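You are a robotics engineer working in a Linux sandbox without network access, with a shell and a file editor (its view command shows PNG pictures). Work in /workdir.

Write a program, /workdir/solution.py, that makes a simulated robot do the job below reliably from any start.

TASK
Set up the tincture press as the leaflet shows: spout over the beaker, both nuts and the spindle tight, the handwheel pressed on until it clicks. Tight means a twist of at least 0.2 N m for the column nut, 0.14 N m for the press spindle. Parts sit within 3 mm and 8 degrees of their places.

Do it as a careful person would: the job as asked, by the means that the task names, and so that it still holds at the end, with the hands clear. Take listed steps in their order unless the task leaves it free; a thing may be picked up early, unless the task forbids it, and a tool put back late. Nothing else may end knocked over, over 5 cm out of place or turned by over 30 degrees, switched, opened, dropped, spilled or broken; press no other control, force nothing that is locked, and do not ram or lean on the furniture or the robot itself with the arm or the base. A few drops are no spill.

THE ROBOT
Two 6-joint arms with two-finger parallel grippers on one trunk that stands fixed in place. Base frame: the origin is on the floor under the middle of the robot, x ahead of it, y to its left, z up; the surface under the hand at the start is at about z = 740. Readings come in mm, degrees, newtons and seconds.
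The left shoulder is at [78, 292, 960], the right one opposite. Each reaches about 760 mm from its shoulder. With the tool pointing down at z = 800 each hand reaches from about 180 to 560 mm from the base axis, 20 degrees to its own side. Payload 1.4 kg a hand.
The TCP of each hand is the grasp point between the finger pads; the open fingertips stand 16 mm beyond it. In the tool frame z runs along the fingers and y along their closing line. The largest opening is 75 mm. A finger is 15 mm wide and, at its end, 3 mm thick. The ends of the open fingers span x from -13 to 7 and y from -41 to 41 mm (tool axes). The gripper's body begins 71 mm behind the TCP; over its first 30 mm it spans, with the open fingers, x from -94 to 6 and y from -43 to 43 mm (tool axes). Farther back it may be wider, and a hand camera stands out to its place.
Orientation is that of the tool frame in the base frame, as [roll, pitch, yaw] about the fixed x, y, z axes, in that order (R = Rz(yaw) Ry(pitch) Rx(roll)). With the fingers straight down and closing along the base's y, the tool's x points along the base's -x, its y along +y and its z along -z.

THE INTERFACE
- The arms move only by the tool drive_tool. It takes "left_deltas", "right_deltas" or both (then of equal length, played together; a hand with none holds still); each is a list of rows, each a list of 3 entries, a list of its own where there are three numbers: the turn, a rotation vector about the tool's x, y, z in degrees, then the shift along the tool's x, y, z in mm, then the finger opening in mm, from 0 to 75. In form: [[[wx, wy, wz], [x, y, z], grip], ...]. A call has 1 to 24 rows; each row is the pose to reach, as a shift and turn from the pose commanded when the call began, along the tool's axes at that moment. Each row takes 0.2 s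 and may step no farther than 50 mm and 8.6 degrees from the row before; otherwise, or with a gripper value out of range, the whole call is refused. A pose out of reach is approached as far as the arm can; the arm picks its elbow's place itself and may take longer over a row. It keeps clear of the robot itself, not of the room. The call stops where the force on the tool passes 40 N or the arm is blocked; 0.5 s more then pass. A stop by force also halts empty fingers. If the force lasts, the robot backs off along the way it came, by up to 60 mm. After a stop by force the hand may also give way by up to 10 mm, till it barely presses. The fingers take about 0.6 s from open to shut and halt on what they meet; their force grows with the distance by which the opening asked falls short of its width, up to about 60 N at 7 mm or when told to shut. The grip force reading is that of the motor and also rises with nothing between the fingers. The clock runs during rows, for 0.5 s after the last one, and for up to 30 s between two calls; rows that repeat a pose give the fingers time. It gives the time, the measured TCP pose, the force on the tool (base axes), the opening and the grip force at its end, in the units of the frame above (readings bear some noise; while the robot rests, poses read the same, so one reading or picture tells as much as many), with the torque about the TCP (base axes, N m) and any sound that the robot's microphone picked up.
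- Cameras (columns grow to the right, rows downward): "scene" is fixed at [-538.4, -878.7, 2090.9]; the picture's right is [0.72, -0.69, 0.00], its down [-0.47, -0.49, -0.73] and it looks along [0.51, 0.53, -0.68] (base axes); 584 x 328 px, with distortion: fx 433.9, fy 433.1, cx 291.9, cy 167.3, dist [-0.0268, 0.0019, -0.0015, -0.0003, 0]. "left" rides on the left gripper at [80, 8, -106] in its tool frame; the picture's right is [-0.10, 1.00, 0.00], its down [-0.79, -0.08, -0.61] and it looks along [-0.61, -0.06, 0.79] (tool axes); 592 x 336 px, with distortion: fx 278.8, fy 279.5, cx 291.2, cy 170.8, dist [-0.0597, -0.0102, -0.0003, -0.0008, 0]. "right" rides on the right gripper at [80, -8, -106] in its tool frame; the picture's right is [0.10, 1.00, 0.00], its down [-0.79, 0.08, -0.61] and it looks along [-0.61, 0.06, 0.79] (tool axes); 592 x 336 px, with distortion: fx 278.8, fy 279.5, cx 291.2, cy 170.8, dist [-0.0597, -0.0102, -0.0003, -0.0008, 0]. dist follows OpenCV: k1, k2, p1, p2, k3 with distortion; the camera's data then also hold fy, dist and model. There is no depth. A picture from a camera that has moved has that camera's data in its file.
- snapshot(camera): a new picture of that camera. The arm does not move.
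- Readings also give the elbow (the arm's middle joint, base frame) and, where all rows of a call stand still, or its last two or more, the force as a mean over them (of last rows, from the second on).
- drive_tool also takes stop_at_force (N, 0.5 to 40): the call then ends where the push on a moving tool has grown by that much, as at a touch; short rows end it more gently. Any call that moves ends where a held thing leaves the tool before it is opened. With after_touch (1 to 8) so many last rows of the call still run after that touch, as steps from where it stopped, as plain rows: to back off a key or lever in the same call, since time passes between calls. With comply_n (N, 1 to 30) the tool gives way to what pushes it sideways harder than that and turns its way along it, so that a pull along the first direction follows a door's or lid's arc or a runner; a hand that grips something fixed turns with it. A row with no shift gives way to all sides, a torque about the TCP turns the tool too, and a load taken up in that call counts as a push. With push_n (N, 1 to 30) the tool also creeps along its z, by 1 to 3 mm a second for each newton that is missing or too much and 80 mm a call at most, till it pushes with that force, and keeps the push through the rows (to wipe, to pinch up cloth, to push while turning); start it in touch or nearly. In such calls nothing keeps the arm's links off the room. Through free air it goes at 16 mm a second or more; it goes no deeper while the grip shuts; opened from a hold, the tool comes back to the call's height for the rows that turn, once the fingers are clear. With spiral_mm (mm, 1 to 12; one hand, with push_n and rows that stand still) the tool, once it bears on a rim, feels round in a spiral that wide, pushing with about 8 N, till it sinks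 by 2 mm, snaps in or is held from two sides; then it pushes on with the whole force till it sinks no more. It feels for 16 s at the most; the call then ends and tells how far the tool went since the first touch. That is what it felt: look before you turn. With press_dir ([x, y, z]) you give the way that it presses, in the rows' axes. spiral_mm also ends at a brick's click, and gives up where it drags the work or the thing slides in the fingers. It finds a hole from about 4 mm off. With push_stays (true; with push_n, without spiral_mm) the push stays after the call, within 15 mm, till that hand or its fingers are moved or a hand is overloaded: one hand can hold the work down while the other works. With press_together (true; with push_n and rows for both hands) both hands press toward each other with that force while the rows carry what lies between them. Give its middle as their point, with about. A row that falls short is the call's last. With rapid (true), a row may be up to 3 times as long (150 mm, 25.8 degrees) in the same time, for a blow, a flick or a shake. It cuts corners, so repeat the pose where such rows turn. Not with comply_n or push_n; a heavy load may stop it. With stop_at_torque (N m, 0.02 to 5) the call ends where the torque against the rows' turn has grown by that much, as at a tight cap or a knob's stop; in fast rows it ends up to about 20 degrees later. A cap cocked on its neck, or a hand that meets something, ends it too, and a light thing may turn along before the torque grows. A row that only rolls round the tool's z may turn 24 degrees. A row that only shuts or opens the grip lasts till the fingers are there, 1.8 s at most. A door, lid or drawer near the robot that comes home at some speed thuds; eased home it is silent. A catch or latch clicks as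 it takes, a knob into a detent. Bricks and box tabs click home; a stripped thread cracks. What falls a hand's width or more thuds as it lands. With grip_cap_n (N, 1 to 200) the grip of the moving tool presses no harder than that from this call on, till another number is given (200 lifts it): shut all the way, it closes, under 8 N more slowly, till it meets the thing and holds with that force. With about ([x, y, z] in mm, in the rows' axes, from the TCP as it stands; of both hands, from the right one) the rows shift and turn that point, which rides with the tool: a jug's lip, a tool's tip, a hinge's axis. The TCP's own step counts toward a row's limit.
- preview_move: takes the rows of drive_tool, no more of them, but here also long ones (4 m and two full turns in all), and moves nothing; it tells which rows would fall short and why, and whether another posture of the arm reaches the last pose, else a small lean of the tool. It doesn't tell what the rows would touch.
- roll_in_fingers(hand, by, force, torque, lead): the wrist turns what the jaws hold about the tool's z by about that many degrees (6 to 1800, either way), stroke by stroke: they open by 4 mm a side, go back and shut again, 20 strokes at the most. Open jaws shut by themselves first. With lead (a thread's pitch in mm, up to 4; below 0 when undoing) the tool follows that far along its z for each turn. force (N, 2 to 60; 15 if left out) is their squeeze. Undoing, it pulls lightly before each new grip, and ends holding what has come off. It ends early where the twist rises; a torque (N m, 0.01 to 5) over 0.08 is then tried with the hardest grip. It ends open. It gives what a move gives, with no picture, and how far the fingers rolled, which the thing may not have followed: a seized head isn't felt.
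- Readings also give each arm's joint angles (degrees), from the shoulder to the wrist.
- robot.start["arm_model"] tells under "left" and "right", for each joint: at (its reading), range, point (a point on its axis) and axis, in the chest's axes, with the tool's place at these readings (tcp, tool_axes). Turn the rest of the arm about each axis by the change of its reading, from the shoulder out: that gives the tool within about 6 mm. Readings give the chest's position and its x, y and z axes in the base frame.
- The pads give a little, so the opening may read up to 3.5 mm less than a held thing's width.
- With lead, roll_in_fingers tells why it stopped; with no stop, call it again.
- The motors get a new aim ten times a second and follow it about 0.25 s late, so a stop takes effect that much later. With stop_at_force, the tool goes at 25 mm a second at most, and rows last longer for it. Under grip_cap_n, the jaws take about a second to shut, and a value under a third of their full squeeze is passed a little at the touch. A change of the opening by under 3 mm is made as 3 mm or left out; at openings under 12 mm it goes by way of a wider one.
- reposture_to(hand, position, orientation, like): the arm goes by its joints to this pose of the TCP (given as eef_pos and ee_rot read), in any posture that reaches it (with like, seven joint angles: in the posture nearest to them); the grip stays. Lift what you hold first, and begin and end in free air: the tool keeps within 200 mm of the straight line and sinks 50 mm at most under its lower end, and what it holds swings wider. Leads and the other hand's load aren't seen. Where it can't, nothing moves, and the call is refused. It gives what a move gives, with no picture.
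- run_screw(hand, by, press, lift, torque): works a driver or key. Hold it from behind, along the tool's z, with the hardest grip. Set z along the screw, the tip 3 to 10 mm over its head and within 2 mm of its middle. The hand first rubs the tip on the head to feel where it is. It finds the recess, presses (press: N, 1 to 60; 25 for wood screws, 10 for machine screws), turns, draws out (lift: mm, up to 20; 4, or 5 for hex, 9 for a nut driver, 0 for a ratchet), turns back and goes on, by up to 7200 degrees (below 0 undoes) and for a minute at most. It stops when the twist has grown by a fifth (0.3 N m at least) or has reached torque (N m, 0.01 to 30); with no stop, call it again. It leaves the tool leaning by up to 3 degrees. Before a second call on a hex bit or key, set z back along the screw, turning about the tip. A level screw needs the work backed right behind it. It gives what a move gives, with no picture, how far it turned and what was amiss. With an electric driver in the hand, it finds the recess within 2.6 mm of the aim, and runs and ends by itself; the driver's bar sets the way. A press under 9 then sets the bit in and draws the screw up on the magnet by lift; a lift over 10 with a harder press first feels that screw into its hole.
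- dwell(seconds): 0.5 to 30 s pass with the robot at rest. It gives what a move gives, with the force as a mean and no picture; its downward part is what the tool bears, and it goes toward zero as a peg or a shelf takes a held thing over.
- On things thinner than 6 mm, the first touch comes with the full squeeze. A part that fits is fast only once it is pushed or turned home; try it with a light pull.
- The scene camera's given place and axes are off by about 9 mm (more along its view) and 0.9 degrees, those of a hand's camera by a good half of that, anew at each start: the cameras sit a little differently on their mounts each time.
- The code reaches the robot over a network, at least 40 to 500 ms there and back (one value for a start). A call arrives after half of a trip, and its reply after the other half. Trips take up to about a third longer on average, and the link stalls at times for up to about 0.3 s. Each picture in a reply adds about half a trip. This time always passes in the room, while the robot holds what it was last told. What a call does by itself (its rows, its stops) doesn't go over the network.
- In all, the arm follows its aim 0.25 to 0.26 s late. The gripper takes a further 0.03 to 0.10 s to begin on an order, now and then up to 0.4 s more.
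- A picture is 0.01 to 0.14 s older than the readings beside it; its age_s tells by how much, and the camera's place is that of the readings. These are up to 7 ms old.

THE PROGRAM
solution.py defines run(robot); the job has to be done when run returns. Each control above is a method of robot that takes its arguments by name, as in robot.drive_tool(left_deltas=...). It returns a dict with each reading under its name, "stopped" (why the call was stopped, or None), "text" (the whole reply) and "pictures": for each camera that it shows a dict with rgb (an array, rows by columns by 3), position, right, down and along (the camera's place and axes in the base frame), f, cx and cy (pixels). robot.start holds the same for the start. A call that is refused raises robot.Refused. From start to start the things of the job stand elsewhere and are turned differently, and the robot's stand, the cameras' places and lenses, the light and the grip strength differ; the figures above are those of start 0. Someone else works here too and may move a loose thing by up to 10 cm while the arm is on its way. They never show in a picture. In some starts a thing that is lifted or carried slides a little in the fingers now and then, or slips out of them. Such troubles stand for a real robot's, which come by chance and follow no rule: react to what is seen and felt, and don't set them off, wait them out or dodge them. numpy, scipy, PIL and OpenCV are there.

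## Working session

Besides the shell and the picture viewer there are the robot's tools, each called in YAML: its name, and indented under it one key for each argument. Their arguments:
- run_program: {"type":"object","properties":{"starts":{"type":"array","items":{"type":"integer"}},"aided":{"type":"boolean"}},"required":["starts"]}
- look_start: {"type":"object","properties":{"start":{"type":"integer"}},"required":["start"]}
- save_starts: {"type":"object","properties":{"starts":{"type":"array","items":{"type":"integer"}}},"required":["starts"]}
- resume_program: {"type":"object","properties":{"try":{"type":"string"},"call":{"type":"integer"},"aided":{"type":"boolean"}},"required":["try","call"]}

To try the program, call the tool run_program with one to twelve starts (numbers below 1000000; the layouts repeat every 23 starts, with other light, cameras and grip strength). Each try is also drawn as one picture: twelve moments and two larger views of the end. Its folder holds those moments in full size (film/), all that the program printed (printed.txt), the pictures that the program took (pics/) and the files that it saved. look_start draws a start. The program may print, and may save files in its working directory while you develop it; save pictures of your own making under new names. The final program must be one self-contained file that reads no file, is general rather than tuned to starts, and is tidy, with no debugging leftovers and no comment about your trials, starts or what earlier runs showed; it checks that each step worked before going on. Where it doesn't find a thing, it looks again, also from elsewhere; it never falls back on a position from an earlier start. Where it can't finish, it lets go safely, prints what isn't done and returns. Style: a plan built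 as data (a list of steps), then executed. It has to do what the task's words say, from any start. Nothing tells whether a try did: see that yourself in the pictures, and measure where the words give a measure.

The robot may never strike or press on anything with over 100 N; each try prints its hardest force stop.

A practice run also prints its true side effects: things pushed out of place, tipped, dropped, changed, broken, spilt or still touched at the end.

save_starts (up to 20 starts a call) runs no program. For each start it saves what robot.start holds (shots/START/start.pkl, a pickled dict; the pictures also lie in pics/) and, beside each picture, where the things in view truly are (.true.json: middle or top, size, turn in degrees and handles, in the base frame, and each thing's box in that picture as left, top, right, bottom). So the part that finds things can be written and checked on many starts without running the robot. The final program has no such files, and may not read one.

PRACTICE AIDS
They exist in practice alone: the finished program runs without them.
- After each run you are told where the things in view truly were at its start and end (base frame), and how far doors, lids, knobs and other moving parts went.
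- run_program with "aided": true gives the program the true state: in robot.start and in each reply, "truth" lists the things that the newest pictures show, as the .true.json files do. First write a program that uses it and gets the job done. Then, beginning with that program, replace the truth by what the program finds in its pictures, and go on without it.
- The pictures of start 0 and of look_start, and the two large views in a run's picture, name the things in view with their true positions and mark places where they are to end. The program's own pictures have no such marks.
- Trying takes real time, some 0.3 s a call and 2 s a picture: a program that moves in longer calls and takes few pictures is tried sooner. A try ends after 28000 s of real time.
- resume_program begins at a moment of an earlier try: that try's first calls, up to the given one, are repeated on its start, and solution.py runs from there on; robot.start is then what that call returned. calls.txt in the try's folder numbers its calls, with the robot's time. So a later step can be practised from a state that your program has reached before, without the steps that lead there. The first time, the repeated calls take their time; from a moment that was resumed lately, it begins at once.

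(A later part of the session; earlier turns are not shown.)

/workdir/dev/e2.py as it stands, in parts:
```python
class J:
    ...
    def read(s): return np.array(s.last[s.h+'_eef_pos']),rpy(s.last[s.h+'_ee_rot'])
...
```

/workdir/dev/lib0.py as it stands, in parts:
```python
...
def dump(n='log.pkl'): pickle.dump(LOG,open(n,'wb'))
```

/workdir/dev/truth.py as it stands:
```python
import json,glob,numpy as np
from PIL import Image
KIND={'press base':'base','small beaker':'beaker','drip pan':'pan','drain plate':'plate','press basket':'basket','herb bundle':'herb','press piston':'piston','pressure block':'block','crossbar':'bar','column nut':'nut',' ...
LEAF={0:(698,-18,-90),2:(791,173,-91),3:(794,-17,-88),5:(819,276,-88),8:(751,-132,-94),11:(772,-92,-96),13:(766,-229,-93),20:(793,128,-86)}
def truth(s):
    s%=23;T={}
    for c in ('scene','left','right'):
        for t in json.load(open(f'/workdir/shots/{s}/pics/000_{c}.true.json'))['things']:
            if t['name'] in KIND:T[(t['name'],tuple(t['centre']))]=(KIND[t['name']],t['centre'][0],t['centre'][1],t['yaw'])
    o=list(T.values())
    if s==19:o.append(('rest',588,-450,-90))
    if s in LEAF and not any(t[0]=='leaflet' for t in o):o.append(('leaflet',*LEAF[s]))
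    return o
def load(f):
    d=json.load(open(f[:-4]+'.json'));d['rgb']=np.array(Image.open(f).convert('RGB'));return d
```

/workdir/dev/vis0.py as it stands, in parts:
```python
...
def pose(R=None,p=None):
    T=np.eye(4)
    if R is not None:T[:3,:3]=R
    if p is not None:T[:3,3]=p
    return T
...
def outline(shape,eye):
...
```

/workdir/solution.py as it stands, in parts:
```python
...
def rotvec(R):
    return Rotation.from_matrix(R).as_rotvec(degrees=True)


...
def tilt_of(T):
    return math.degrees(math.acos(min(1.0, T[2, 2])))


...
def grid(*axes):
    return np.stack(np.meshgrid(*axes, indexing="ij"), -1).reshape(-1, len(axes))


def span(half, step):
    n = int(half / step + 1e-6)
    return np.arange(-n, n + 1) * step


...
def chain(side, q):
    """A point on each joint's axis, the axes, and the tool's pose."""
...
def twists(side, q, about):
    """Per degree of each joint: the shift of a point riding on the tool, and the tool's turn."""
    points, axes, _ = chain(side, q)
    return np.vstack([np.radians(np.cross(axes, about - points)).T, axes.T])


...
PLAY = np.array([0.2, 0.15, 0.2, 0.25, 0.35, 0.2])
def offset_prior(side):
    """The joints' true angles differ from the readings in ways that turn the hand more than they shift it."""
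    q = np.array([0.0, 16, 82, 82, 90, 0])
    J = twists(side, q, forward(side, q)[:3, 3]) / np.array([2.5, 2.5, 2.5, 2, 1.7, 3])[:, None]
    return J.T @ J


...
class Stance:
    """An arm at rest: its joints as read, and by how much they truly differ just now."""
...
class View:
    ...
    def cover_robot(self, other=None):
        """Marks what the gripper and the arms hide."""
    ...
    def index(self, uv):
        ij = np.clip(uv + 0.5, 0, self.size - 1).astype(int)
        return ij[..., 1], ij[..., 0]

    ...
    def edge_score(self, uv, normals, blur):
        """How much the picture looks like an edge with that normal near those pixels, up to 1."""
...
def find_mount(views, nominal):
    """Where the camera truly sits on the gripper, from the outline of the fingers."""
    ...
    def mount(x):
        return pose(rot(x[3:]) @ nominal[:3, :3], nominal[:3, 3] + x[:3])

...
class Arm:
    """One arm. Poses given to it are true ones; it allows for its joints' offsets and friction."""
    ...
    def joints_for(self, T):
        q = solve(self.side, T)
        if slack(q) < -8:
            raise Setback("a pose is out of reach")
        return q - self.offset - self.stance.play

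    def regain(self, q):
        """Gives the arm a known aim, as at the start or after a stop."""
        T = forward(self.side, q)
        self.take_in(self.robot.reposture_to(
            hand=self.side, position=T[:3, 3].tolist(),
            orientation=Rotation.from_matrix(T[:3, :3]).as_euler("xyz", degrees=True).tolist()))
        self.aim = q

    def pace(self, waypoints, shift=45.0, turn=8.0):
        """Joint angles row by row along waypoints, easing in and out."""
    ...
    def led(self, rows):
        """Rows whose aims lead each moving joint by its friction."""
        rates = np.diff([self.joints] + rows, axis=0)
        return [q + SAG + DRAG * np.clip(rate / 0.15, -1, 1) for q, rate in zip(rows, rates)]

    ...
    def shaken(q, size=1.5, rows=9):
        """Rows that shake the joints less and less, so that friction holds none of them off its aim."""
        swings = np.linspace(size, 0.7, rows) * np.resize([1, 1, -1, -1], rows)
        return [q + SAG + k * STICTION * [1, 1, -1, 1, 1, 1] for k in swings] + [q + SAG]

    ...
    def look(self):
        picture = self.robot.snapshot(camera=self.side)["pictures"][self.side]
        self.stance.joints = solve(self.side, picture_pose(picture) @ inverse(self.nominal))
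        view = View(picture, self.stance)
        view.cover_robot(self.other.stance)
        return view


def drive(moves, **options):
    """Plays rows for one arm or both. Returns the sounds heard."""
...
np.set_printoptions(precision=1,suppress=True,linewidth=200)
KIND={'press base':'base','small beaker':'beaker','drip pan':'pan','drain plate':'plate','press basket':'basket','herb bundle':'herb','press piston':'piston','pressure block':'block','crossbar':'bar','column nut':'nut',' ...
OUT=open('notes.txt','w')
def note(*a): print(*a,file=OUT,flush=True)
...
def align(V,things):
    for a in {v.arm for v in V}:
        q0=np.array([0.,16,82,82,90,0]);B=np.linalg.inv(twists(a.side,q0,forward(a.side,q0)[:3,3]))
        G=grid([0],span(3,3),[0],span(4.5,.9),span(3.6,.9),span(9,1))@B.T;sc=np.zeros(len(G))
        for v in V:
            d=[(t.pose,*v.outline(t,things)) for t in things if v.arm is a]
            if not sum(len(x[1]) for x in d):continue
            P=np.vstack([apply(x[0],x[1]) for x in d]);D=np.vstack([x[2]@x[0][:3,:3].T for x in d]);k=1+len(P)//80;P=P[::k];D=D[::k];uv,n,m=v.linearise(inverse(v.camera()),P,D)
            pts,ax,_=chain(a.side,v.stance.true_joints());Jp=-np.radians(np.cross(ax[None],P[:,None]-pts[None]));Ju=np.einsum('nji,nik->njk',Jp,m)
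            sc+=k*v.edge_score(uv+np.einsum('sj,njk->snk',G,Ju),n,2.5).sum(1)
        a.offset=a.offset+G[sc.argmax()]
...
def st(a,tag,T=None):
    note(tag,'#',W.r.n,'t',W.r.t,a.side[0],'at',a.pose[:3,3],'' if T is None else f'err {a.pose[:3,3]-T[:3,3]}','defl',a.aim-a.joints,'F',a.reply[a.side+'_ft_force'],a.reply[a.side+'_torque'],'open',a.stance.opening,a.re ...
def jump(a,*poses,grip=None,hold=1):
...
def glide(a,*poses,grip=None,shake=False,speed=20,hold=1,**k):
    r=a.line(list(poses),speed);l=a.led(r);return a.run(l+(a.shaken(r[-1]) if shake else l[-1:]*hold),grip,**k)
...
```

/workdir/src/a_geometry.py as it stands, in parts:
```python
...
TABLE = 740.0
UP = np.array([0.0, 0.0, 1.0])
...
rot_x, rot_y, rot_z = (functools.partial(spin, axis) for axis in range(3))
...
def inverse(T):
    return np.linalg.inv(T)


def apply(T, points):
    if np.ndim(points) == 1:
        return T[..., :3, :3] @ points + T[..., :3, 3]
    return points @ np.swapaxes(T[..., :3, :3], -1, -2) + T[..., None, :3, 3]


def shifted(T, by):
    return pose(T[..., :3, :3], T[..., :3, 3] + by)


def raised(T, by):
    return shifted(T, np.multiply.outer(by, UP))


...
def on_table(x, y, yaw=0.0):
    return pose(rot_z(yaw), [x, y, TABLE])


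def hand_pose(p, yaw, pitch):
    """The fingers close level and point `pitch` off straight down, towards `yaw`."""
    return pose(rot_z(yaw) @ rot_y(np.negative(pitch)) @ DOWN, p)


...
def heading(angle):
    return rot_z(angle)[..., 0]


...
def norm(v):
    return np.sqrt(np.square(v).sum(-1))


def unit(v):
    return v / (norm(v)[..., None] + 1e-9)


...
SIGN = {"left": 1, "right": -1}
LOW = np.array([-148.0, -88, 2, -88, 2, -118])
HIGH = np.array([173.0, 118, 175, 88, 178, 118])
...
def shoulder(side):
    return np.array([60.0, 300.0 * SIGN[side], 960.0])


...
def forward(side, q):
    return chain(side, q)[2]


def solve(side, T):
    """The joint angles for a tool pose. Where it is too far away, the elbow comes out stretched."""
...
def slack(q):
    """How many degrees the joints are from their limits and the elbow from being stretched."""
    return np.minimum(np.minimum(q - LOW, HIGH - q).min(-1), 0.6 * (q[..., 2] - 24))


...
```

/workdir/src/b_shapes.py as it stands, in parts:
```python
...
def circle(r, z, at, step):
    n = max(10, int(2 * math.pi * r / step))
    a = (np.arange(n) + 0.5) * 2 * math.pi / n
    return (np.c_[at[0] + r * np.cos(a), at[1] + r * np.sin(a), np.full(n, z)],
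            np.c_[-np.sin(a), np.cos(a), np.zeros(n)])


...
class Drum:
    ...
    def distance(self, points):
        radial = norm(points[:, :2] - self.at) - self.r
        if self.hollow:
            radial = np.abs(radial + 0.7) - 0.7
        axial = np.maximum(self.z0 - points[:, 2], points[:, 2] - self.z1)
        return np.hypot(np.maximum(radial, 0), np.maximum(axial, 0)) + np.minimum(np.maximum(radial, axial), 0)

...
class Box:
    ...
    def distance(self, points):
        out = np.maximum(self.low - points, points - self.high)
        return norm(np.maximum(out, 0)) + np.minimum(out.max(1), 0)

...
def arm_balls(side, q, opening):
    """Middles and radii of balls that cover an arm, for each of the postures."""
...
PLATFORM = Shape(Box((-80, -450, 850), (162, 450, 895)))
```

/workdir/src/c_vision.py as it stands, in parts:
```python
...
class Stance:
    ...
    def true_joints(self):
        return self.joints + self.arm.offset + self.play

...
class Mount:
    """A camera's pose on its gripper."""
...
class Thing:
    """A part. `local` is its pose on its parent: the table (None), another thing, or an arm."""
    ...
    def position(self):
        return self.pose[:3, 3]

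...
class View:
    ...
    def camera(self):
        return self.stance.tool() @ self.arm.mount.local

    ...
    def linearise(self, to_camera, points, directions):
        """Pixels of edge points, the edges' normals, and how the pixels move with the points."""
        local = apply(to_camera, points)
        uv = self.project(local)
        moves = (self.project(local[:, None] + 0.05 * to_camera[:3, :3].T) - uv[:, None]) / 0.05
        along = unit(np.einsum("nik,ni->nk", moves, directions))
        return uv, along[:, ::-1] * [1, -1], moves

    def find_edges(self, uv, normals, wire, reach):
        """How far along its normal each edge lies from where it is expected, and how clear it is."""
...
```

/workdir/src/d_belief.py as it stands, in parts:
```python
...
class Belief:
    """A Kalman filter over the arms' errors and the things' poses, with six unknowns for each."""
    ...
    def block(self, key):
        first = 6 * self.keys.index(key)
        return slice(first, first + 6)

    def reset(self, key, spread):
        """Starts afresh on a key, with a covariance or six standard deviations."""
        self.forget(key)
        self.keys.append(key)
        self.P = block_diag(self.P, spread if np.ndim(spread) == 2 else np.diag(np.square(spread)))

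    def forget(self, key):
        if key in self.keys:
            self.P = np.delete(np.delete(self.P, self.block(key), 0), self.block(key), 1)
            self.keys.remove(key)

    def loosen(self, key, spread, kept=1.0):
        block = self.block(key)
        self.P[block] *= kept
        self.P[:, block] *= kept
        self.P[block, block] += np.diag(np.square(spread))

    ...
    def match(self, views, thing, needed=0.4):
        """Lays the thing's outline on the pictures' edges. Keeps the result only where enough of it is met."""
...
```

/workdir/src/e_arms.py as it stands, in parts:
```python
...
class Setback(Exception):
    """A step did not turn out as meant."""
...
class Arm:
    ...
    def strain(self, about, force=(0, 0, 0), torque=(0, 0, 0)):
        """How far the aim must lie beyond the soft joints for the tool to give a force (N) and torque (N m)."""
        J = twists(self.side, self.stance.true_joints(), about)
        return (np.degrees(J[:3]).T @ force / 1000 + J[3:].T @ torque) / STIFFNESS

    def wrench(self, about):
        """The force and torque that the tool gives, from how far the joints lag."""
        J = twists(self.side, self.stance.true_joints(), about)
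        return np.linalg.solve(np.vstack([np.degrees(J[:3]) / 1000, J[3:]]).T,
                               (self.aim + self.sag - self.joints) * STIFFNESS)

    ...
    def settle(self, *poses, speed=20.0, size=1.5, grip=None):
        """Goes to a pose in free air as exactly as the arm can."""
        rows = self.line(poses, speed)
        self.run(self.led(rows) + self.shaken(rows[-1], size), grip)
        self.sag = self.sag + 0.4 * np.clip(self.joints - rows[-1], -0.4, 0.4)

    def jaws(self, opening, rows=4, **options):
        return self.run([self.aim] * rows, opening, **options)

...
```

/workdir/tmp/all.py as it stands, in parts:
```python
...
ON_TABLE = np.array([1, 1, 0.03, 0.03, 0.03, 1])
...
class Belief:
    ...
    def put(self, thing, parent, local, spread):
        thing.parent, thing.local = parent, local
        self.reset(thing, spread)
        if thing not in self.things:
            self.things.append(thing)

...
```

```bash
cd /workdir && cat > src/f_planning.py <<'E'


# ---------------------------------------------------------------- grips and free paths

ANY_TURN = np.arange(0, 360, 7.5)
FINGER_CORNERS = np.array([[7.0, 0, 16], [-8, 0, 16], [-29, 0, -10]])
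PITCHES = np.arange(-20.0, 61, 5)


def pinch(tip_height, depth, pitches=PITCHES, at=(0.0, 0.0), yaw=0.0):
    """Hand poses with the pads on a vertical line, `depth` from their ends, and the tips at a height."""
    hands = hand_pose(np.zeros(3), yaw, pitches)
    pads = np.c_[np.clip(pitches / 10, -3, 3) - 0.5, 0 * pitches, 0 * pitches + 16 - depth]
    places = np.r_[at, 0] - np.einsum("nij,nj->ni", hands[:, :3, :3], pads)
    places[:, 2] = tip_height - apply(hands, FINGER_CORNERS)[..., 2].min(1)
    return shifted(hands, places)


@dataclass
class Handling:
    """How a kind of part is held: hand poses in its frame, and the turns that leave it looking the same."""
    grips: np.ndarray
    width: float
    force: float = 30.0
    turns: tuple = tuple(ANY_TURN)
    gap: float = 20.0
    release: float = 10.0
    resting: np.ndarray = field(default_factory=pose)


HANDLING = {
    "beaker": Handling(pinch(18, 8), 40, force=12),
    "pan": Handling(np.vstack([pinch(7, 6, PITCHES[::2], 37.3 * heading(a)[:2], a + way)
                               for a in range(-45, 226, 15) for way in (90, -90)]), 1.5, turns=(0,), gap=22, release=13),
    "plate": Handling(pinch(2.5, 4), 53, gap=18, release=5),
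    "basket": Handling(pinch(45, 8), 58, force=20, gap=17),
    "herb": Handling(pinch(32, 6), 48, force=6),
    "piston": Handling(pinch(15, 6), 21.6),
    "block": Handling(pinch(6, 7), 44),
    "bar": Handling(np.vstack([pinch(3, 6, at=(x, 0)) for x in (0, 22, -22, 40, -40)]), 30, force=60, turns=(0, 180)),
    "nut": Handling(pinch(3, 5), 28, force=60),
    "spindle": Handling(hand_pose(np.zeros(3), 0, np.arange(30.0, 121, 5)) @ pose(p=[0, 0, -8]) + 0.0, 26, force=60,
                        resting=pose(rot_y(-83), [0, 0, 6.5]) @ pose(rot_z(180))),
    "wheel": Handling(pinch(4, 6), 58, force=60, gap=17),
}
HANDLING["spindle"].grips[:, 2, 3] += 65.5


def backed_off(T, by):
    """Hand poses drawn back and up, so that what was between the fingers stays in view."""
    return shifted(T, by * unit(0.5 * UP - T[..., :3, 2]))


class Room:
    """Judges postures and paths by their distance from the things, the table and the robot itself."""

    def __init__(self, things):
        self.things, self.beyond = things, None

    def mark_free(self):
        """Unknown furniture may stand anywhere but between the robot and the parts."""
        unknown = np.ones((200, 200), np.uint8)
        for thing in self.things:
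            points = apply(thing.pose, thing.shape.skin)[:, :2]
            for side in SIGN if abs(thing.position[1]) < 150 else ["left" if thing.position[1] > 0 else "right"]:
                corners = np.vstack([points, shoulder(side)[:2], [0, 0]])
                cv2.fillConvexPoly(unknown, cv2.convexHull((corners[:, ::-1] / 10 + [100, 50]).astype(np.int32)), 0)
        self.beyond = 10 * cv2.distanceTransform(unknown, cv2.DIST_L2, 3)

    def outside(self, points):
        cells = np.clip(points[..., :2] / 10 + [50, 100], 0, 199).astype(int)
        return self.beyond[cells[..., 0], cells[..., 1]]

    @staticmethod
    def gaps(points, radii, shape, T):
        """Per posture, the least distance of the balls from a shape."""
        near = norm(points - apply(T, shape.middle)) - radii < shape.radius + 40
        found = np.full(near.shape, 40.0)
        found[near] = shape.distance(apply(inverse(T), points[near])) - np.broadcast_to(radii, near.shape)[near]
        return found.min(-1)

    def clearances(self, side, q, opening, skip=(), load=None):
        """Per posture: the distances from the table, from unknown furniture, the platform and each thing."""
        points, radii = arm_balls(side, q, opening)
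        if load is not None:
            points = np.concatenate([points, apply(forward(side, q), load)], -2)
            radii = np.r_[radii, np.zeros(len(load))]
        points, height = points.astype(np.float32), points[..., 2] - radii - TABLE
        room = np.maximum(70 + 0.45 * height - self.outside(points) - radii, height - 280)
        return np.stack([height.min(-1), room.min(-1), self.gaps(points[:, 6:], radii[6:], PLATFORM, pose()) - 8]
                        + [self.gaps(points, radii, thing.shape, thing.pose)
                           for thing in self.things if thing not in skip and not isinstance(thing.parent, Arm)], -1)

    def costs(self, side, stages, skip=()):
        """How awkward each candidate is. A stage is the candidates' hand poses, an opening and what is carried."""
        shape = stages[0][0].shape[:-2]
        postures = [solve(side, hands).reshape(-1, 6) for hands, _ in stages]
        least = np.min([slack(q) for q in postures], 0)
        costs = np.where(least > 4, 3 * np.exp(-least / 6) + ((postures[0][:, 4] - 90) / 70) ** 2, np.inf)
        open_ones = np.flatnonzero(np.isfinite(costs))
        for part in np.array_split(open_ones, 1 + len(open_ones) // 300) if len(open_ones) else ():
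            gaps = np.min([self.clearances(side, q[part], opening, skip) for q, (_, opening) in zip(postures, stages)], 0)
            costs[part] += 2 * np.exp(-np.maximum(gaps[:, 2:], 0) / 6).sum(1) + np.maximum(-gaps[:, 1], 0) / 15
            costs[part[(gaps[:, 0] < 0.5) | (gaps[:, 2:].min(1) < 0.5)]] = np.inf
        return costs.reshape(shape)

    def table_costs(self, side, thing, places, grips):
        """For each place and grip: taking the thing from the table or setting it down."""
        hands, handling = places[:, None] @ grips, HANDLING[thing.kind]
        opening = min(75, handling.width + handling.gap)
        return self.costs(side, [(T, opening) for T in (hands, raised(hands, 20), backed_off(hands, 35),
                                                        backed_off(hands, 70))], [thing])

    def seat_costs(self, side, thing, seats, grips, rise):
        """For each seat and grip: lowering the thing from `rise` above it and drawing the hand back."""
        hands, handling = seats[:, None] @ grips, HANDLING[thing.kind]
        opening = min(75, handling.width + handling.release)
        return self.costs(side, [(T, opening) for T in (hands, raised(hands, rise), backed_off(hands, 30),
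                                                        backed_off(hands, 60),
                                                        backed_off(raised(hands, rise), 40))], [thing])

    def margins(self, arm, q, opening):
        load = None if arm.held is None else apply(arm.held.local, arm.held.shape.skin)
        gaps = self.clearances(arm.side, q, opening, load=load)
        gaps[:, 1] += 40
        own, radii = arm_balls(arm.side, q, opening)
        other, other_radii = arm_balls(arm.other.side, arm.other.stance.true_joints(), arm.other.opening)
        big, other_big = radii > 5, other_radii > 5
        apart = norm(own[:, big, None] - other[other_big]) - radii[big, None] - other_radii[other_big]
        return np.minimum(gaps.min(1), apart.min((1, 2)) - 15)

    def route(self, arm, goal, opening):
        """The shortest of some paths through the joints' space that keeps clear of everything."""
        start = arm.stance.true_joints()
        ends = forward(arm.side, np.array([start, goal]))[:, :3, 3]
        at_ends = np.minimum(self.margins(arm, np.array([start, goal]), opening), 30)
        lifts = np.array([[0, a, b, -a - b, 0, 0] for a, b in (
            (0, 0), (-8, 4), (-12, 0), (-18, 10), (-22, 0), (0, -14), (-12, -14), (-32, 22), (-35, 5), (-55, 30),
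            (-55, 10), (-25, -20), (-75, 40))])
        nodes = [np.clip(q + lifts, LOW + 3, HIGH - 3) for q in (start, goal)]
        nodes[0][0], nodes[1][0] = start, goal

        @functools.lru_cache(maxsize=None)
        def shortfall(a, b):
            qa, qb = nodes[a[0]][a[1]], nodes[b[0]][b[1]]
            q = np.linspace(qa, qb, 2 + int(np.abs(qb - qa).max() / 2.5))
            wanted = np.minimum((at_ends + 0.2 * norm(forward(arm.side, q)[:, None, :3, 3] - ends)).min(1), 33) - 4
            return (wanted - self.margins(arm, q, opening)).max()

        def waypoints(path):
            return [nodes[end][k] for end, k in path]

        def flaw(path):
            worst = 0.0
            for leg in (0, 2, 1):
                worst = max(worst, shortfall(path[leg], path[leg + 1]) if worst < 12 else 0)
            return worst

        paths = [((0, 0), (0, a), (1, b), (1, 0)) for a in range(len(lifts)) for b in range(len(lifts))]
        paths.sort(key=lambda path: norm(np.diff(waypoints(path), axis=0)).sum())
        best = next((path for path in paths if flaw(path) <= 0), None) or min(paths, key=flaw)
        if flaw(best) >= 12:
            raise Setback("no free path")
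        return np.array(waypoints(best))
E
cat > dev/off.py <<'E'
import sys,glob,pickle,time;sys.path.insert(0,'/workdir/dev')
for f in sorted(glob.glob('/workdir/src/[a-y]_*.py')): exec(compile(open(f).read(),f,'exec'))
from truth import truth,load
from PIL import Image
import vis0
np.set_printoptions(precision=2,suppress=True,linewidth=220)
def true_things(s):
    o=[]
    for k,x,y,yaw in truth(s):
        if k=='leaflet':continue
        T=on_table(x,y,yaw)
        if k=='pan':T=T@pose(p=[0,11.6,0])
        if k=='spindle':T=pose(rot_z(yaw)@rot_y(-83),[x,y,751])@pose(rot_z(180),[0,0,-42.5])
        o.append(Thing(k,T))
    return o
def overlay(v,things,S=2,others=None,gam=.7,cov=False):
    im=cv2.resize((255*(v.rgb/255.)**gam).astype(np.uint8),None,fx=S,fy=S,interpolation=cv2.INTER_CUBIC)
    if cov:
        for c in cv2.findContours(v.covered,cv2.RETR_LIST,cv2.CHAIN_APPROX_SIMPLE)[0]:cv2.polylines(im,[c*S],True,(255,255,0))
    for t in things:
        P,D,w=v.outline(t,things if others is None else others)
        if not len(P):continue
        T=t.pose;uv,n,m=v.linearise(inverse(v.camera()),apply(T,P),D@T[:3,:3].T);d,c=v.find_edges(uv,n,w,2)
        for p,ok in zip(uv,(c>.2)&(np.abs(d)<1.2)):cv2.circle(im,tuple(((p+.5)*S-.5).round().astype(int).tolist()),1,(0,255,0) if ok else (255,0,0),-1)
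    return im[::-1,::-1]
def tile(ims,cols,out='tmp/a.png'):
    ims=list(ims)+[0*ims[0]]*(-len(ims)%cols);Image.fromarray(np.vstack([np.hstack(ims[i:i+cols]) for i in range(0,len(ims),cols)])).save(out)
E
cat > tmp/t.py <<'E'
import sys;sys.path.insert(0,'dev')
from off import *
SEAT=[('beaker',(0,-45.5,18),15),('pan',(0,22,64),15),('plate',(0,22,66),25),('basket',(0,22,66),25),('herb',(0,22,106),40),('piston',(0,22,124),22),('block',(0,22,148),15),('bar',(0,22,178.5),35),('nut',(72,22,196.3),18),('nut',(-72,22,196.3),18),('spindle',(0,22,168),42),('wheel',(0,22,241),20)]
for s in range(23):
    t0=time.time();th=true_things(s);room=Room(th);room.mark_free();base=[t for t in th if t.kind=='base'][0];out=[];done=[]
    for k,p,rise in SEAT:
        c=[t for t in th if t.kind==k and t not in done]
        if not c:out.append(k+':none');continue
        t=c[0];h=HANDLING[k];turns=pose(rot_z(np.array(h.turns,float)));seat=base.pose@pose(p=p);r={}
        for side in SIGN:
            a=room.table_costs(side,t,t.pose@(turns if k!='spindle' else pose()[None]),h.grips).min(0);b=room.seat_costs(side,t,seat@turns,h.grips,rise).min(0)
            r[side]=(a.min(),b.min(),(a+b).min())
        a,b,c=np.min(list(r.values()),0);f=lambda x:'XX' if x==np.inf else '%.1f'%x
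        out.append(f'{k[:3]} {f(a)}/{f(b)}'+('' if c<np.inf else '*'));t.local=seat;done.append(t)
    print(s,'%.0fs'%(time.time()-t0),' '.join(out),flush=True)
E
python tmp/t.py
```

```text
0 7s bea 0.0/0.1 pan 0.0/0.7 pla 0.7/2.5 bas 0.2/0.2 her 1.0/1.5* pis 0.0/XX* blo 0.1/1.4 bar 0.0/0.3 nut 0.0/1.4 nut 0.0/1.1 spi XX/0.1* whe 0.0/0.1
1 5s bea 0.0/0.2 pan 0.0/0.7 pla 0.1/2.7 bas 0.0/0.2 her 0.0/1.5 pis 0.0/XX* blo 0.0/1.4 bar 0.1/0.6 nut 0.0/1.4 nut XX/1.4* spi 0.0/0.1 whe 0.0/0.1
2 5s bea 0.0/0.2 pan 0.0/0.7 pla 0.1/3.1 bas 0.0/0.2 her 0.0/1.5 pis 0.0/XX* blo 0.0/1.4 bar 0.0/0.2* nut 0.1/1.3* nut 0.0/1.1 spi XX/0.1* whe XX/0.1*
3 5s bea 0.1/1.1 pan 0.0/0.7* pla 0.1/2.8 bas 0.0/0.4 her 0.0/1.7 pis 0.0/XX* blo 0.0/1.6 bar XX/0.2* nut 0.0/1.4 nut 0.0/1.1 spi 0.0/0.1 whe 0.0/0.1
4 5s bea 0.0/0.2 pan 0.1/0.7* pla XX/2.6* bas 0.1/0.1 her 0.1/1.5 pis 0.0/XX* blo 0.0/1.4 bar XX/0.4* nut 0.0/1.4 nut 0.0/1.3 spi 0.0/0.1 whe 0.0/0.1
5 4s bea 0.0/0.6 pan 0.0/0.7 pla 0.0/2.6 bas 0.1/0.2 her 0.0/1.5 pis 0.0/XX* blo 0.0/1.4 bar 1.6/XX* nut 0.0/1.4* nut 0.1/1.4 spi 0.2/0.1 whe 0.0/0.1
6 7s bea 0.1/0.2 pan 0.0/0.7 pla 0.0/2.5 bas 0.0/0.2 her 0.0/1.5 pis 0.0/XX* blo 0.3/1.4 bar 0.3/XX* nut 1.3/1.4 nut 0.5/1.4 spi 0.0/0.1 whe 0.0/0.1
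7 5s bea 0.0/0.2 pan 0.9/0.7* pla XX/2.5* bas 0.1/0.2 her 0.1/1.6 pis 0.0/XX* blo 0.0/1.4 bar 0.1/0.6 nut 0.2/1.3 nut 0.1/1.4 spi 0.3/0.1 whe 0.1/0.1
8 6s bea 0.0/0.3 pan 0.0/0.7 pla 0.0/2.8 bas 0.0/0.2 her 0.0/1.5 pis 0.0/XX* blo 0.0/1.4 bar 0.5/0.2 nut 0.0/1.1 nut 0.1/1.3 spi XX/0.1* whe 0.0/0.1
9 4s bea 0.0/0.4 pan 0.1/0.7* pla 0.0/3.1 bas 0.0/0.6 her 0.0/1.8 pis 0.1/XX* blo 0.0/1.5 bar XX/0.3* nut 0.1/1.3 nut 0.0/1.1 spi 0.1/0.1 whe 0.0/0.1
10 5s bea 0.1/0.1 pan 0.0/0.7 pla 0.0/2.8 bas 0.0/0.1 her 0.1/1.5 pis 0.0/XX* blo 0.0/1.4 bar XX/0.2* nut 0.0/1.1 nut 0.1/1.4 spi 0.0/0.1 whe 0.0/0.1
11 8s bea 0.0/0.1 pan 0.1/0.7* pla 0.0/2.5 bas 0.0/0.2 her 0.0/1.6 pis 0.1/XX* blo 0.0/1.4 bar 0.1/0.4 nut 0.1/1.2 nut 0.2/1.4 spi XX/0.1* whe 0.1/0.1
12 4s bea 0.0/1.1 pan 0.0/0.7 pla 0.0/2.8 bas 0.0/0.3 her 0.0/1.6 pis 0.1/XX* blo 0.0/1.5 bar XX/1.5* nut 0.1/1.4 nut 0.0/1.4 spi 0.0/0.1 whe 0.0/0.1
13 7s bea 0.1/0.1 pan 0.0/0.7 pla 0.0/2.5 bas 0.0/0.2 her 0.0/1.5 pis 0.1/XX* blo 0.1/1.4 bar 0.0/0.2 nut 0.3/1.2 nut 0.1/1.1 spi XX/0.1* whe 0.0/0.1
14 5s bea 0.0/0.2 pan 0.0/0.7 pla 0.0/2.7 bas 0.1/0.1 her 0.0/1.5 pis 0.0/XX* blo 0.0/1.4 bar 0.0/0.3 nut 0.0/1.1 nut 0.2/1.4* spi XX/0.1* whe 0.0/0.1
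15 4s bea 0.0/0.2 pan 0.0/0.7* pla 0.5/2.9* bas 0.0/0.3 her 0.0/1.6 pis 0.0/XX* blo 0.0/1.5 bar XX/XX* nut 0.0/1.4 nut 0.0/1.4 spi XX/0.1* whe 0.0/0.1
16 4s bea 0.1/0.3 pan 3.1/0.7* pla 0.0/XX* bas 0.0/0.3 her 0.0/1.6 pis 0.0/XX* blo 0.0/1.4 bar 0.1/0.2* nut 0.1/1.5* nut 0.0/1.1 spi XX/0.1* whe 0.0/0.1
17 3s bea 0.1/0.3 pan 0.2/0.7* pla 0.0/XX* bas 0.0/0.3 her 0.0/1.6 pis 0.0/XX* blo 0.0/1.5 bar 0.1/XX* nut 0.5/1.4* nut 0.1/1.4 spi 0.1/0.1 whe 0.0/0.1*
18 6s bea 0.6/0.2 pan 0.0/0.7* pla XX/2.6* bas 0.0/0.3 her 0.1/1.6 pis 0.0/XX* blo 0.0/1.4 bar 0.2/0.7 nut XX/1.4* nut 0.1/1.4 spi XX/0.1* whe 0.1/0.1
19 4s bea 0.1/2.9* pan 0.2/0.7 pla 0.0/4.6 bas 0.2/1.0* her 0.1/1.9* pis 0.0/XX* blo 0.0/1.5 bar XX/0.2* nut 0.0/1.1 nut 0.0/1.5* spi XX/0.1* whe 0.0/0.1
20 6s bea 0.0/0.2 pan 0.2/0.7 pla 0.1/2.6 bas 0.0/0.2 her 0.0/1.5 pis 0.0/XX* blo 0.0/1.4 bar 1.0/XX* nut 0.1/1.4 nut 0.1/1.4 spi XX/0.1* whe 0.0/0.1
21 4s bea 0.2/0.5 pan 0.1/0.7 pla 0.0/XX* bas 0.0/0.6 her 0.1/1.9 pis 0.0/XX* blo 0.0/1.6 bar 0.1/0.3 nut 0.0/1.4* nut 0.3/1.1 spi 1.7/0.1 whe 0.0/0.1*
22 5s bea 0.0/0.6 pan 0.0/0.7* pla 0.0/XX* bas 0.0/0.7 her 0.0/2.0 pis 0.0/XX* blo 0.0/1.6 bar 1.7/0.3* nut 0.0/1.2 nut 0.0/1.5* spi 0.5/0.1 whe 0.0/0.1
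```

```bash
cd /workdir && python - <<'E'
s=open('src/f_planning.py').read()
a=s.index("        return self.costs(side, [(T, opening) for T in (hands, raised(hands, rise), backed_off(hands, 30)");b=s.index("    def margins")
s=s[:a]+"""        stages = (hands, raised(hands, rise), backed_off(hands, 15), backed_off(hands, 30))
        return self.costs(side, [(T, opening) for T in stages], [thing])

"""+s[b:]
open('src/f_planning.py','w').write(s)
E
cat > src/g_worker.py <<'E'


# ---------------------------------------------------------------- looking, fetching, seating

def turns_of(thing):
    return pose(rot_z(np.array(HANDLING[thing.kind].turns, float)))


def best_of(costs):
    return np.unravel_index(costs.argmin(), costs.shape)


class Worker:
    def __init__(self, robot):
        self.belief = Belief()
        self.things = self.belief.things
        self.room = Room(self.things)
        self.arms = [Arm(robot, side, self.belief) for side in SIGN]
        self.arms[0].other, self.arms[1].other = self.arms[::-1]

    def see(self, arms, *wanted):
        """Takes pictures and updates the wanted things, then whatever else shows well."""
        self.views = [arm.look() for arm in arms]
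        found = [self.belief.match(self.views, thing) for thing in wanted]
        for thing in self.things:
            if thing not in wanted and min(norm(thing.middle - view.camera()[:3, 3]) for view in self.views) < 420:
                self.belief.match(self.views, thing, 0.6)
        return all(found)

    def travel(self, arm, goal, opening=None):
        """Takes the arm to a pose or a posture along a free path."""
        q = solve(arm.side, goal) if goal.ndim == 2 else goal
        path = self.room.route(arm, q, arm.opening if opening is None else max(opening, arm.opening))
        rows = arm.led(arm.pace(path - arm.offset - arm.stance.play))
        arm.run(rows + rows[-1:], opening)

    def park(self, arm):
        q = np.array([-25.0, -22, 62, 86, 90, 0]) + [0, 0, 0, 0, 0, 0]
        q = solve(arm.side, hand_pose(shoulder(arm.side) + [190, 70 * SIGN[arm.side], 70], 20 * SIGN[arm.side], 10))
        if norm(q - arm.joints) > 15:
            self.travel(arm, q)

    def places_of(self, thing):
        return thing.pose @ (np.eye(4)[None] if thing.kind == "spindle" else turns_of(thing))

    def pick(self, arm, thing, grip):
        handling = HANDLING[thing.kind]
        self.park(arm.other)
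        self.travel(arm, backed_off(thing.pose @ grip, 70), min(75, handling.width + handling.gap))
        self.belief.loosen(thing, 3 * ON_TABLE)
        if not self.see([arm], thing):
            raise Setback(f"the {thing.kind} is not where it was")
        arm.glide(backed_off(thing.pose @ grip, 22))
        self.see([arm], thing)
        arm.settle(thing.pose @ grip, speed=10, size=1.3)
        self.see([arm], thing)
        arm.jaws(0, 5, grip_cap_n=handling.force)
        local = inverse(arm.pose) @ thing.pose
        local[1, 3] = inverse(grip)[1, 3]
        self.belief.put(thing, arm, local, (1.5, 1.5, 1, 2, 2, 2))
        arm.held = thing
        arm.glide(raised(arm.pose, 20), backed_off(raised(arm.pose, 20), 30), speed=15)
        return self.see([arm], thing)

    def let_go(self, arm, parent, local, spread):
        thing, handling = arm.held, HANDLING[arm.held.kind]
        arm.jaws(min(75, handling.width + handling.release), 3)
        self.belief.put(thing, parent, local, spread)
        arm.held = None
        arm.glide(backed_off(arm.pose, 30), speed=10)

    def set_down(self, arm, place):
        thing = arm.held
        self.travel(arm, raised(place @ inverse(thing.local), 30))
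        self.see([arm], thing)
        arm.settle(raised(place @ inverse(thing.local), -1), speed=8, size=1.2)
        T = thing.pose
        self.let_go(arm, None, pose(place[:3, :3], [*T[:2, 3], place[2, 3]]), 3 * ON_TABLE)
        self.see([arm], thing)

    def free_spots(self, thing):
        """Places on the table, known to be there, with room around them."""
        others = [t for t in self.things if t is not thing]
        hull = cv2.convexHull(np.array([t.position[:2] for t in self.things], np.float32))
        spots = np.array([[x, y, TABLE + 5] for x, y in grid(np.arange(260.0, 620, 30), span(600, 30))
                          if cv2.pointPolygonTest(hull, (x, y), True) > -5])
        gap = np.min([t.shape.distance(apply(inverse(t.pose), spots)) for t in others], 0)
        gap -= norm(np.maximum(thing.shape.high, -thing.shape.low)[:2]) if thing.kind != "spindle" else 60
        far = np.max([norm(spots[:, :2] - shoulder(side)[:2]) for side in SIGN], 0)
        order = np.argsort(np.maximum(far, 430) - 4 * np.minimum(gap, 50))
        return [spots[k] for k in order if gap[k] > 8][:6]

    def fetch(self, thing, seats, rise):
        """Gets the thing into a hand that can seat it, by way of a free spot on the table where need be."""
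        handling = HANDLING[thing.kind]
        grips = handling.grips
        for _ in range(3):
            places = self.places_of(thing)
            take = np.array([self.room.table_costs(arm.side, thing, places, grips) for arm in self.arms])
            give = np.array([self.room.seat_costs(arm.side, thing, seats, grips, rise).min(0) for arm in self.arms])
            costs, via = take + give[:, None], None
            if costs.min() > take.min() + give.min() + 1.5 or np.isinf(costs.min()):
                for x, y, _ in self.free_spots(thing):
                    stops = on_table(x, y, np.arange(0, 360, 20.0)) @ handling.resting
                    there = np.array([self.room.table_costs(arm.side, thing, stops, grips) for arm in self.arms])
                    onward = there + (there + give[:, None]).min((0, 2))[:, None] + 1.5
                    if len(handling.turns) > 2 and thing.kind != "spindle":
                        onward = there + (there + give[:, None]).min() + 1.5
                    total = take + onward.min(1)[:, None]
                    if total.min() < costs.min():
                        a, _, g = best_of(total)
                        costs, via = total, stops[onward[a, :, g].argmin()]
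            if np.isinf(costs.min()):
                raise Setback(f"no way to take the {thing.kind}")
            a, k, g = best_of(costs)
            arm, grip = self.arms[a], inverse(thing.pose) @ places[k] @ grips[g]
            self.pick(arm, thing, grip)
            if via is None:
                return arm
            self.set_down(arm, via @ inverse(grip @ inverse(grips[g])))
        raise Setback(f"could not bring the {thing.kind} within reach")
E
cat > dev/exp.py <<'E'


import pickle,traceback,time
np.set_printoptions(precision=1,suppress=True,linewidth=200)
KIND={'press base':'base','small beaker':'beaker','drip pan':'pan','drain plate':'plate','press basket':'basket','herb bundle':'herb','press piston':'piston','pressure block':'block','crossbar':'bar','column nut':'nut','press spindle':'spindle','handwheel':'wheel','screw rest':'rest'}
OUT=open('notes.txt','w')
def note(*a): print(*a,file=OUT,flush=True)
class W: k=0;tag='';w=None
class Spy:
    def __init__(s,r): s.r=r;s.start=r.start;s.Refused=r.Refused;s.n=0;s.truth={};s.t=0;s.last=[];s.rep=r.start;s.see(r.start)
    def see(s,rep):
        tr=rep.get('truth') or []
        if isinstance(tr,dict):tr=tr.get('things',[])
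        s.last=[t for t in tr if t['name'] in KIND] or s.last
        for t in tr:
            if t['name'] in KIND:s.truth[(t['name'],tuple(t['centre'][:2]))]=t
    def __getattr__(s,name):
        def f(**k):
            rep=getattr(s.r,name)(**k);s.n+=1;s.see(rep);s.t=rep.get('time_s',s.t)
            if name!='snapshot':s.rep=rep
            extra=[l for l in rep['text'].split('\n') if l and not l.startswith(('left','right','time_s','chest'))]
            if extra and name!='snapshot':note('  #',s.n,name,' | '.join(extra)[:400])
            return rep
        return f
def true_things(tr):
    o=[]
    for t in tr:
        k=KIND[t['name']];x,y,z=t['centre'];yaw=t['yaw'];T=on_table(x,y,yaw)
        if k=='pan':T=T@pose(p=[0,11.6,0])
        if k=='spindle':T=pose(rot_z(yaw)@rot_y(-83),[x,y,751])@pose(rot_z(180),[0,0,-42.5])
        o.append(Thing(k,T))
    return o
def align(V,things):
    for a in {v.arm for v in V}:
        q0=np.array([0.,16,82,82,90,0]);B=np.linalg.inv(twists(a.side,q0,forward(a.side,q0)[:3,3]))
        G=grid([0],span(3,3),[0],span(4.5,.9),span(3.6,.9),span(9,1))@B.T;sc=np.zeros(len(G))
        for v in V:
            d=[(t.pose,*v.outline(t,things)) for t in things if v.arm is a]
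            if not sum(len(x[1]) for x in d):continue
            P=np.vstack([apply(x[0],x[1]) for x in d]);D=np.vstack([x[2]@x[0][:3,:3].T for x in d]);k=1+len(P)//80;P=P[::k];D=D[::k];uv,n,m=v.linearise(inverse(v.camera()),P,D)
            pts,ax,_=chain(a.side,v.stance.true_joints());Jp=-np.radians(np.cross(ax[None],P[:,None]-pts[None]));Ju=np.einsum('nji,nik->njk',Jp,m)
            sc+=k*v.edge_score(uv+np.einsum('sj,njk->snk',G,Ju),n,2.5).sum(1)
        a.offset=a.offset+G[sc.argmax()]
def overlay(v,things,S=2,gam=.7):
    im=cv2.resize((255*(v.rgb/255.)**gam).astype(np.uint8),None,fx=S,fy=S,interpolation=cv2.INTER_CUBIC)
    for t in things:
        P,D,w=v.outline(t,things)
        if not len(P):continue
        T=t.pose;uv,n,m=v.linearise(inverse(v.camera()),apply(T,P),D@T[:3,:3].T);d,c=v.find_edges(uv,n,w,2)
        for p,ok in zip(uv,(c>.2)&(np.abs(d)<1.2)):cv2.circle(im,tuple(((p+.5)*S-.5).round().astype(int).tolist()),1,(0,255,0) if ok else (255,0,0),-1)
    return im[::-1,::-1]
def keyname(k):
    w=W.w
    return None if k is None else ('t',w.things.index(k)) if isinstance(k,Thing) else ('a',k.side) if isinstance(k,Arm) else ('s',k.arm.side) if isinstance(k,Stance) else ('m',[a.side for a in w.arms if a.mount is k][0])
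def keep(tag,views):
    w=W.w;n=W.r.n
    for v in views:cv2.imwrite(f'o{n:03d}_{tag}_{v.arm.side[0]}.jpg',overlay(v,w.things)[...,::-1])
    pickle.dump(dict(tag=tag,n=n,cams=[(v.arm.side,v.camera(),v.stance.joints) for v in views],arms={a.side:(a.offset,a.mount.local,a.nominal,a.stance.joints,a.stance.play,a.stance.opening,a.aim,a.grip,a.sag,keyname(a.held)) for a in w.arms},things=[(t.kind,t.local,keyname(t.parent),t.pose) for t in w.things],keys=[keyname(k) for k in w.belief.keys],P=w.belief.P,beyond=w.room.beyond.astype(np.float16),truth=W.r.last),open(f's{n:03d}.pkl','wb'))
def tell(t):
    c=t.middle if t.kind!='pan' else apply(t.pose,[0,-11.6,11]);tr=sorted([x for x in W.r.last if KIND[x['name']]==t.kind],key=lambda x:norm(x['centre']-c))
    return f'{t.kind} s{t.support:.2f} '+(f"err{c-tr[0]['centre']} t{tilt_of(t.pose):.1f}/{tr[0]['tilt']}" if tr else '')
_see=Worker.see
def see(self,arms,*wanted):
    r=_see(self,arms,*wanted);keep(W.tag or 'see',self.views);note('see #',W.r.n,W.tag,arms[0].side[0],*[tell(t) for t in wanted]);return r
Worker.see=see
def setup(robot):
    W.r=r=Spy(robot);W.w=w=Worker(r);L,R=w.arms;V=[]
    for a in w.arms:
        p=a.pose[:3,3];p[2]=max(p[2],995);a.regain(solve(a.side,hand_pose(p,0,8 if p[2]<1010 else 15)))
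    for pair in (((337,460,-30,0),(337,-140,-30,0)),((380,300,-35,3),(380,-380,-60,8)),((260,330,10,0),(280,-340,0,0)),((337,140,25,0),(337,-460,30,0))):
        drive({a:(a.pace(np.array([a.aim,q]))+[q],None) for a,(x,y,yaw,pit) in zip(w.arms,pair) for q in [solve(a.side,hand_pose([x,y,1000],yaw,pit))]})
        V+=[L.look(),R.look()]
    for a in w.arms:a.mount.local=find_mount([v for v in V if v.arm is a],a.nominal)
    for i,v in enumerate(V):v.cover_robot(V[i^1].stance)
    for t in true_things(r.truth.values()):w.belief.put(t,None,t.local,2*ON_TABLE)
    align(V,w.things);B=w.belief
    for v in V[:-2]:B.reset(v.stance,PLAY)
    for a in w.arms:B.reset(a,.1*offset_prior(a.side))
    for rep in range(2):
        for t in sorted(w.things,key=lambda t:-t.shape.radius):B.match(V,t)
    for v in V[:-2]:B.forget(v.stance)
    for a in w.arms:B.P[B.block(a),B.block(a)]+=.3*offset_prior(a.side)*0+np.eye(6)*.1
    w.room.mark_free();note('offsets',L.offset,R.offset,*[tell(t) for t in w.things]);keep('survey',V[-2:])
    return w
def restore(robot,path):
    d=pickle.load(open(path,'rb'));W.r=r=Spy(robot);r.n=d['n'];W.w=w=Worker.__new__(Worker);w.belief=B=Belief();w.things=B.things;w.room=Room(w.things);w.room.beyond=d['beyond'].astype(np.float32);w.arms=[];K={None:None}
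    w.things+=[Thing(k,l) for k,l,o,_ in d['things']]
    for i,t in enumerate(w.things):K['t',i]=t
    for h in SIGN:
        a=Arm.__new__(Arm);a.robot=r;a.side=h;a.belief=B;a.offset,m,a.nominal,j,play,op,a.aim,a.grip,a.sag,held=d['arms'][h];a.mount=Mount(m);a.stance=Stance(a,j,op,play);a.held=K[held];w.arms.append(a);K['a',h]=a;K['s',h]=a.stance;K['m',h]=a.mount
    w.arms[0].other,w.arms[1].other=w.arms[::-1]
    for t,x in zip(w.things,d['things']):t.parent=K[x[2]]
    B.keys=[K[k] for k in d['keys']];B.P=d['P'];return w
def get(k,i=0): return [t for t in W.w.things if t.kind==k][i]
def st(a,tag,T=None):
    rep=W.r.rep;note(' ',tag,'#',W.r.n,'t',W.r.t,a.side[0],'at',a.pose[:3,3],'' if T is None else f'err {a.pose[:3,3]-T[:3,3]}','defl',a.aim+a.sag-a.joints,'W',a.wrench(a.pose[:3,3]).round(2).tolist(),'open',a.stance.opening,rep[a.side+'_grasp_force'])
def guard(f):
    def run(robot):
        try:f(robot)
        except Exception:note(traceback.format_exc());print('EXC')
    return run
E
cat > mk.sh <<'E'
cat src/[a-y]_*.py dev/exp.py dev/$1.py > solution.py; python -m py_compile solution.py
E
cat > dev/x2.py <<'E'
STACK=[('beaker',(0,-45.5,18),4,0),('pan',(0,22,64),4,0),('plate',(0,22,66),21,0),('basket',(0,22,66),21,0),('herb',(0,22,106),31,30),('piston',(0,22,124),13,0),('block',(0,22,150),5,0)]
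def rel(t,seat):
    D=inverse(seat)@t.pose;return D[:3,3],rotvec(D[:3,:3])
def lower(w,arm,t,seat,entry,near):
    base=get('base');goal=lambda h:raised(base.pose@seat,h)@inverse(t.local)
    w.travel(arm,goal(entry+14));w.see([arm],base,t,*near);note('  rel',*rel(t,base.pose@seat))
    for k in range(3):
        arm.settle(goal(entry+3),speed=8);w.see([arm],base,t,*near);e=rel(t,base.pose@seat);note('  rel',*e)
        if norm(e[0][:2])<.7:break
    arm.settle(goal(0),speed=3,size=1.1);st(arm,'down');w.see([arm],base,t,*near);note('  rel',*rel(t,base.pose@seat))
    return goal
def press(w,arm,t,seat,F,near,size=1.3):
    base=get('base');q=arm.joints_for(base.pose@seat@inverse(t.local))+arm.strain(t.position,(0,0,-F))
    arm.run([q]+arm.shaken(q,size));st(arm,f'press{F}');w.see([arm],base,t,*near);note('  rel',*rel(t,base.pose@seat))
@guard
def run(robot):
    w=setup(robot);base=get('base');near=[]
    for k,p,entry,drop in STACK:
        t=get(k);W.tag=k;seat=pose(p=p);seats=base.pose@seat@turns_of(t)
        arm=w.fetch(t,seats,entry+14);st(arm,'held');note('  in hand',t.local[:3,3],'pitch',180-tilt_of(arm.pose))
        c=w.room.seat_costs(arm.side,t,seats,inverse(t.local)[None],entry+14)[:,0];note('  cost',c.min());seat=seat@turns_of(t)[c.argmin()]
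        lower(w,arm,t,seat,entry,near[-1:])
        if not drop:press(w,arm,t,seat,4,near[-1:])
        w.let_go(arm,base,raised(inverse(base.pose)@t.pose,-drop),(2,2,2,2,2,2));w.see([arm],base,t);note('  placed',*rel(t,base.pose@seat),[x for x in W.r.last if KIND[x['name']]==k]);near.append(t)
    w.park(arm)
E
cat > dev/x3.py <<'E'
@guard
def run(robot):
    w=setup(robot);L,R=w.arms;a=L;w.park(R)
    P=np.array([560.,330,0]);w.travel(a,hand_pose(P+[0,0,860],0,55),0)
    for pit in (55,70,85):
        h=87*math.sin(math.radians(pit))-115*math.cos(math.radians(pit));T=lambda z:hand_pose(P+[0,0,740+z],0,pit)
        a.glide(T(h+70));w.see([a],get('base'))
        for r in (40,32,26,20,14,8,2):
            if h+r<14:break
            a.settle(T(h+r),size=1.2);st(a,f'p{pit} r{r}',T(h+r))
        a.glide(T(h+70))
    w.park(a)
E
sh mk.sh x2
```

```text
(no output)
```

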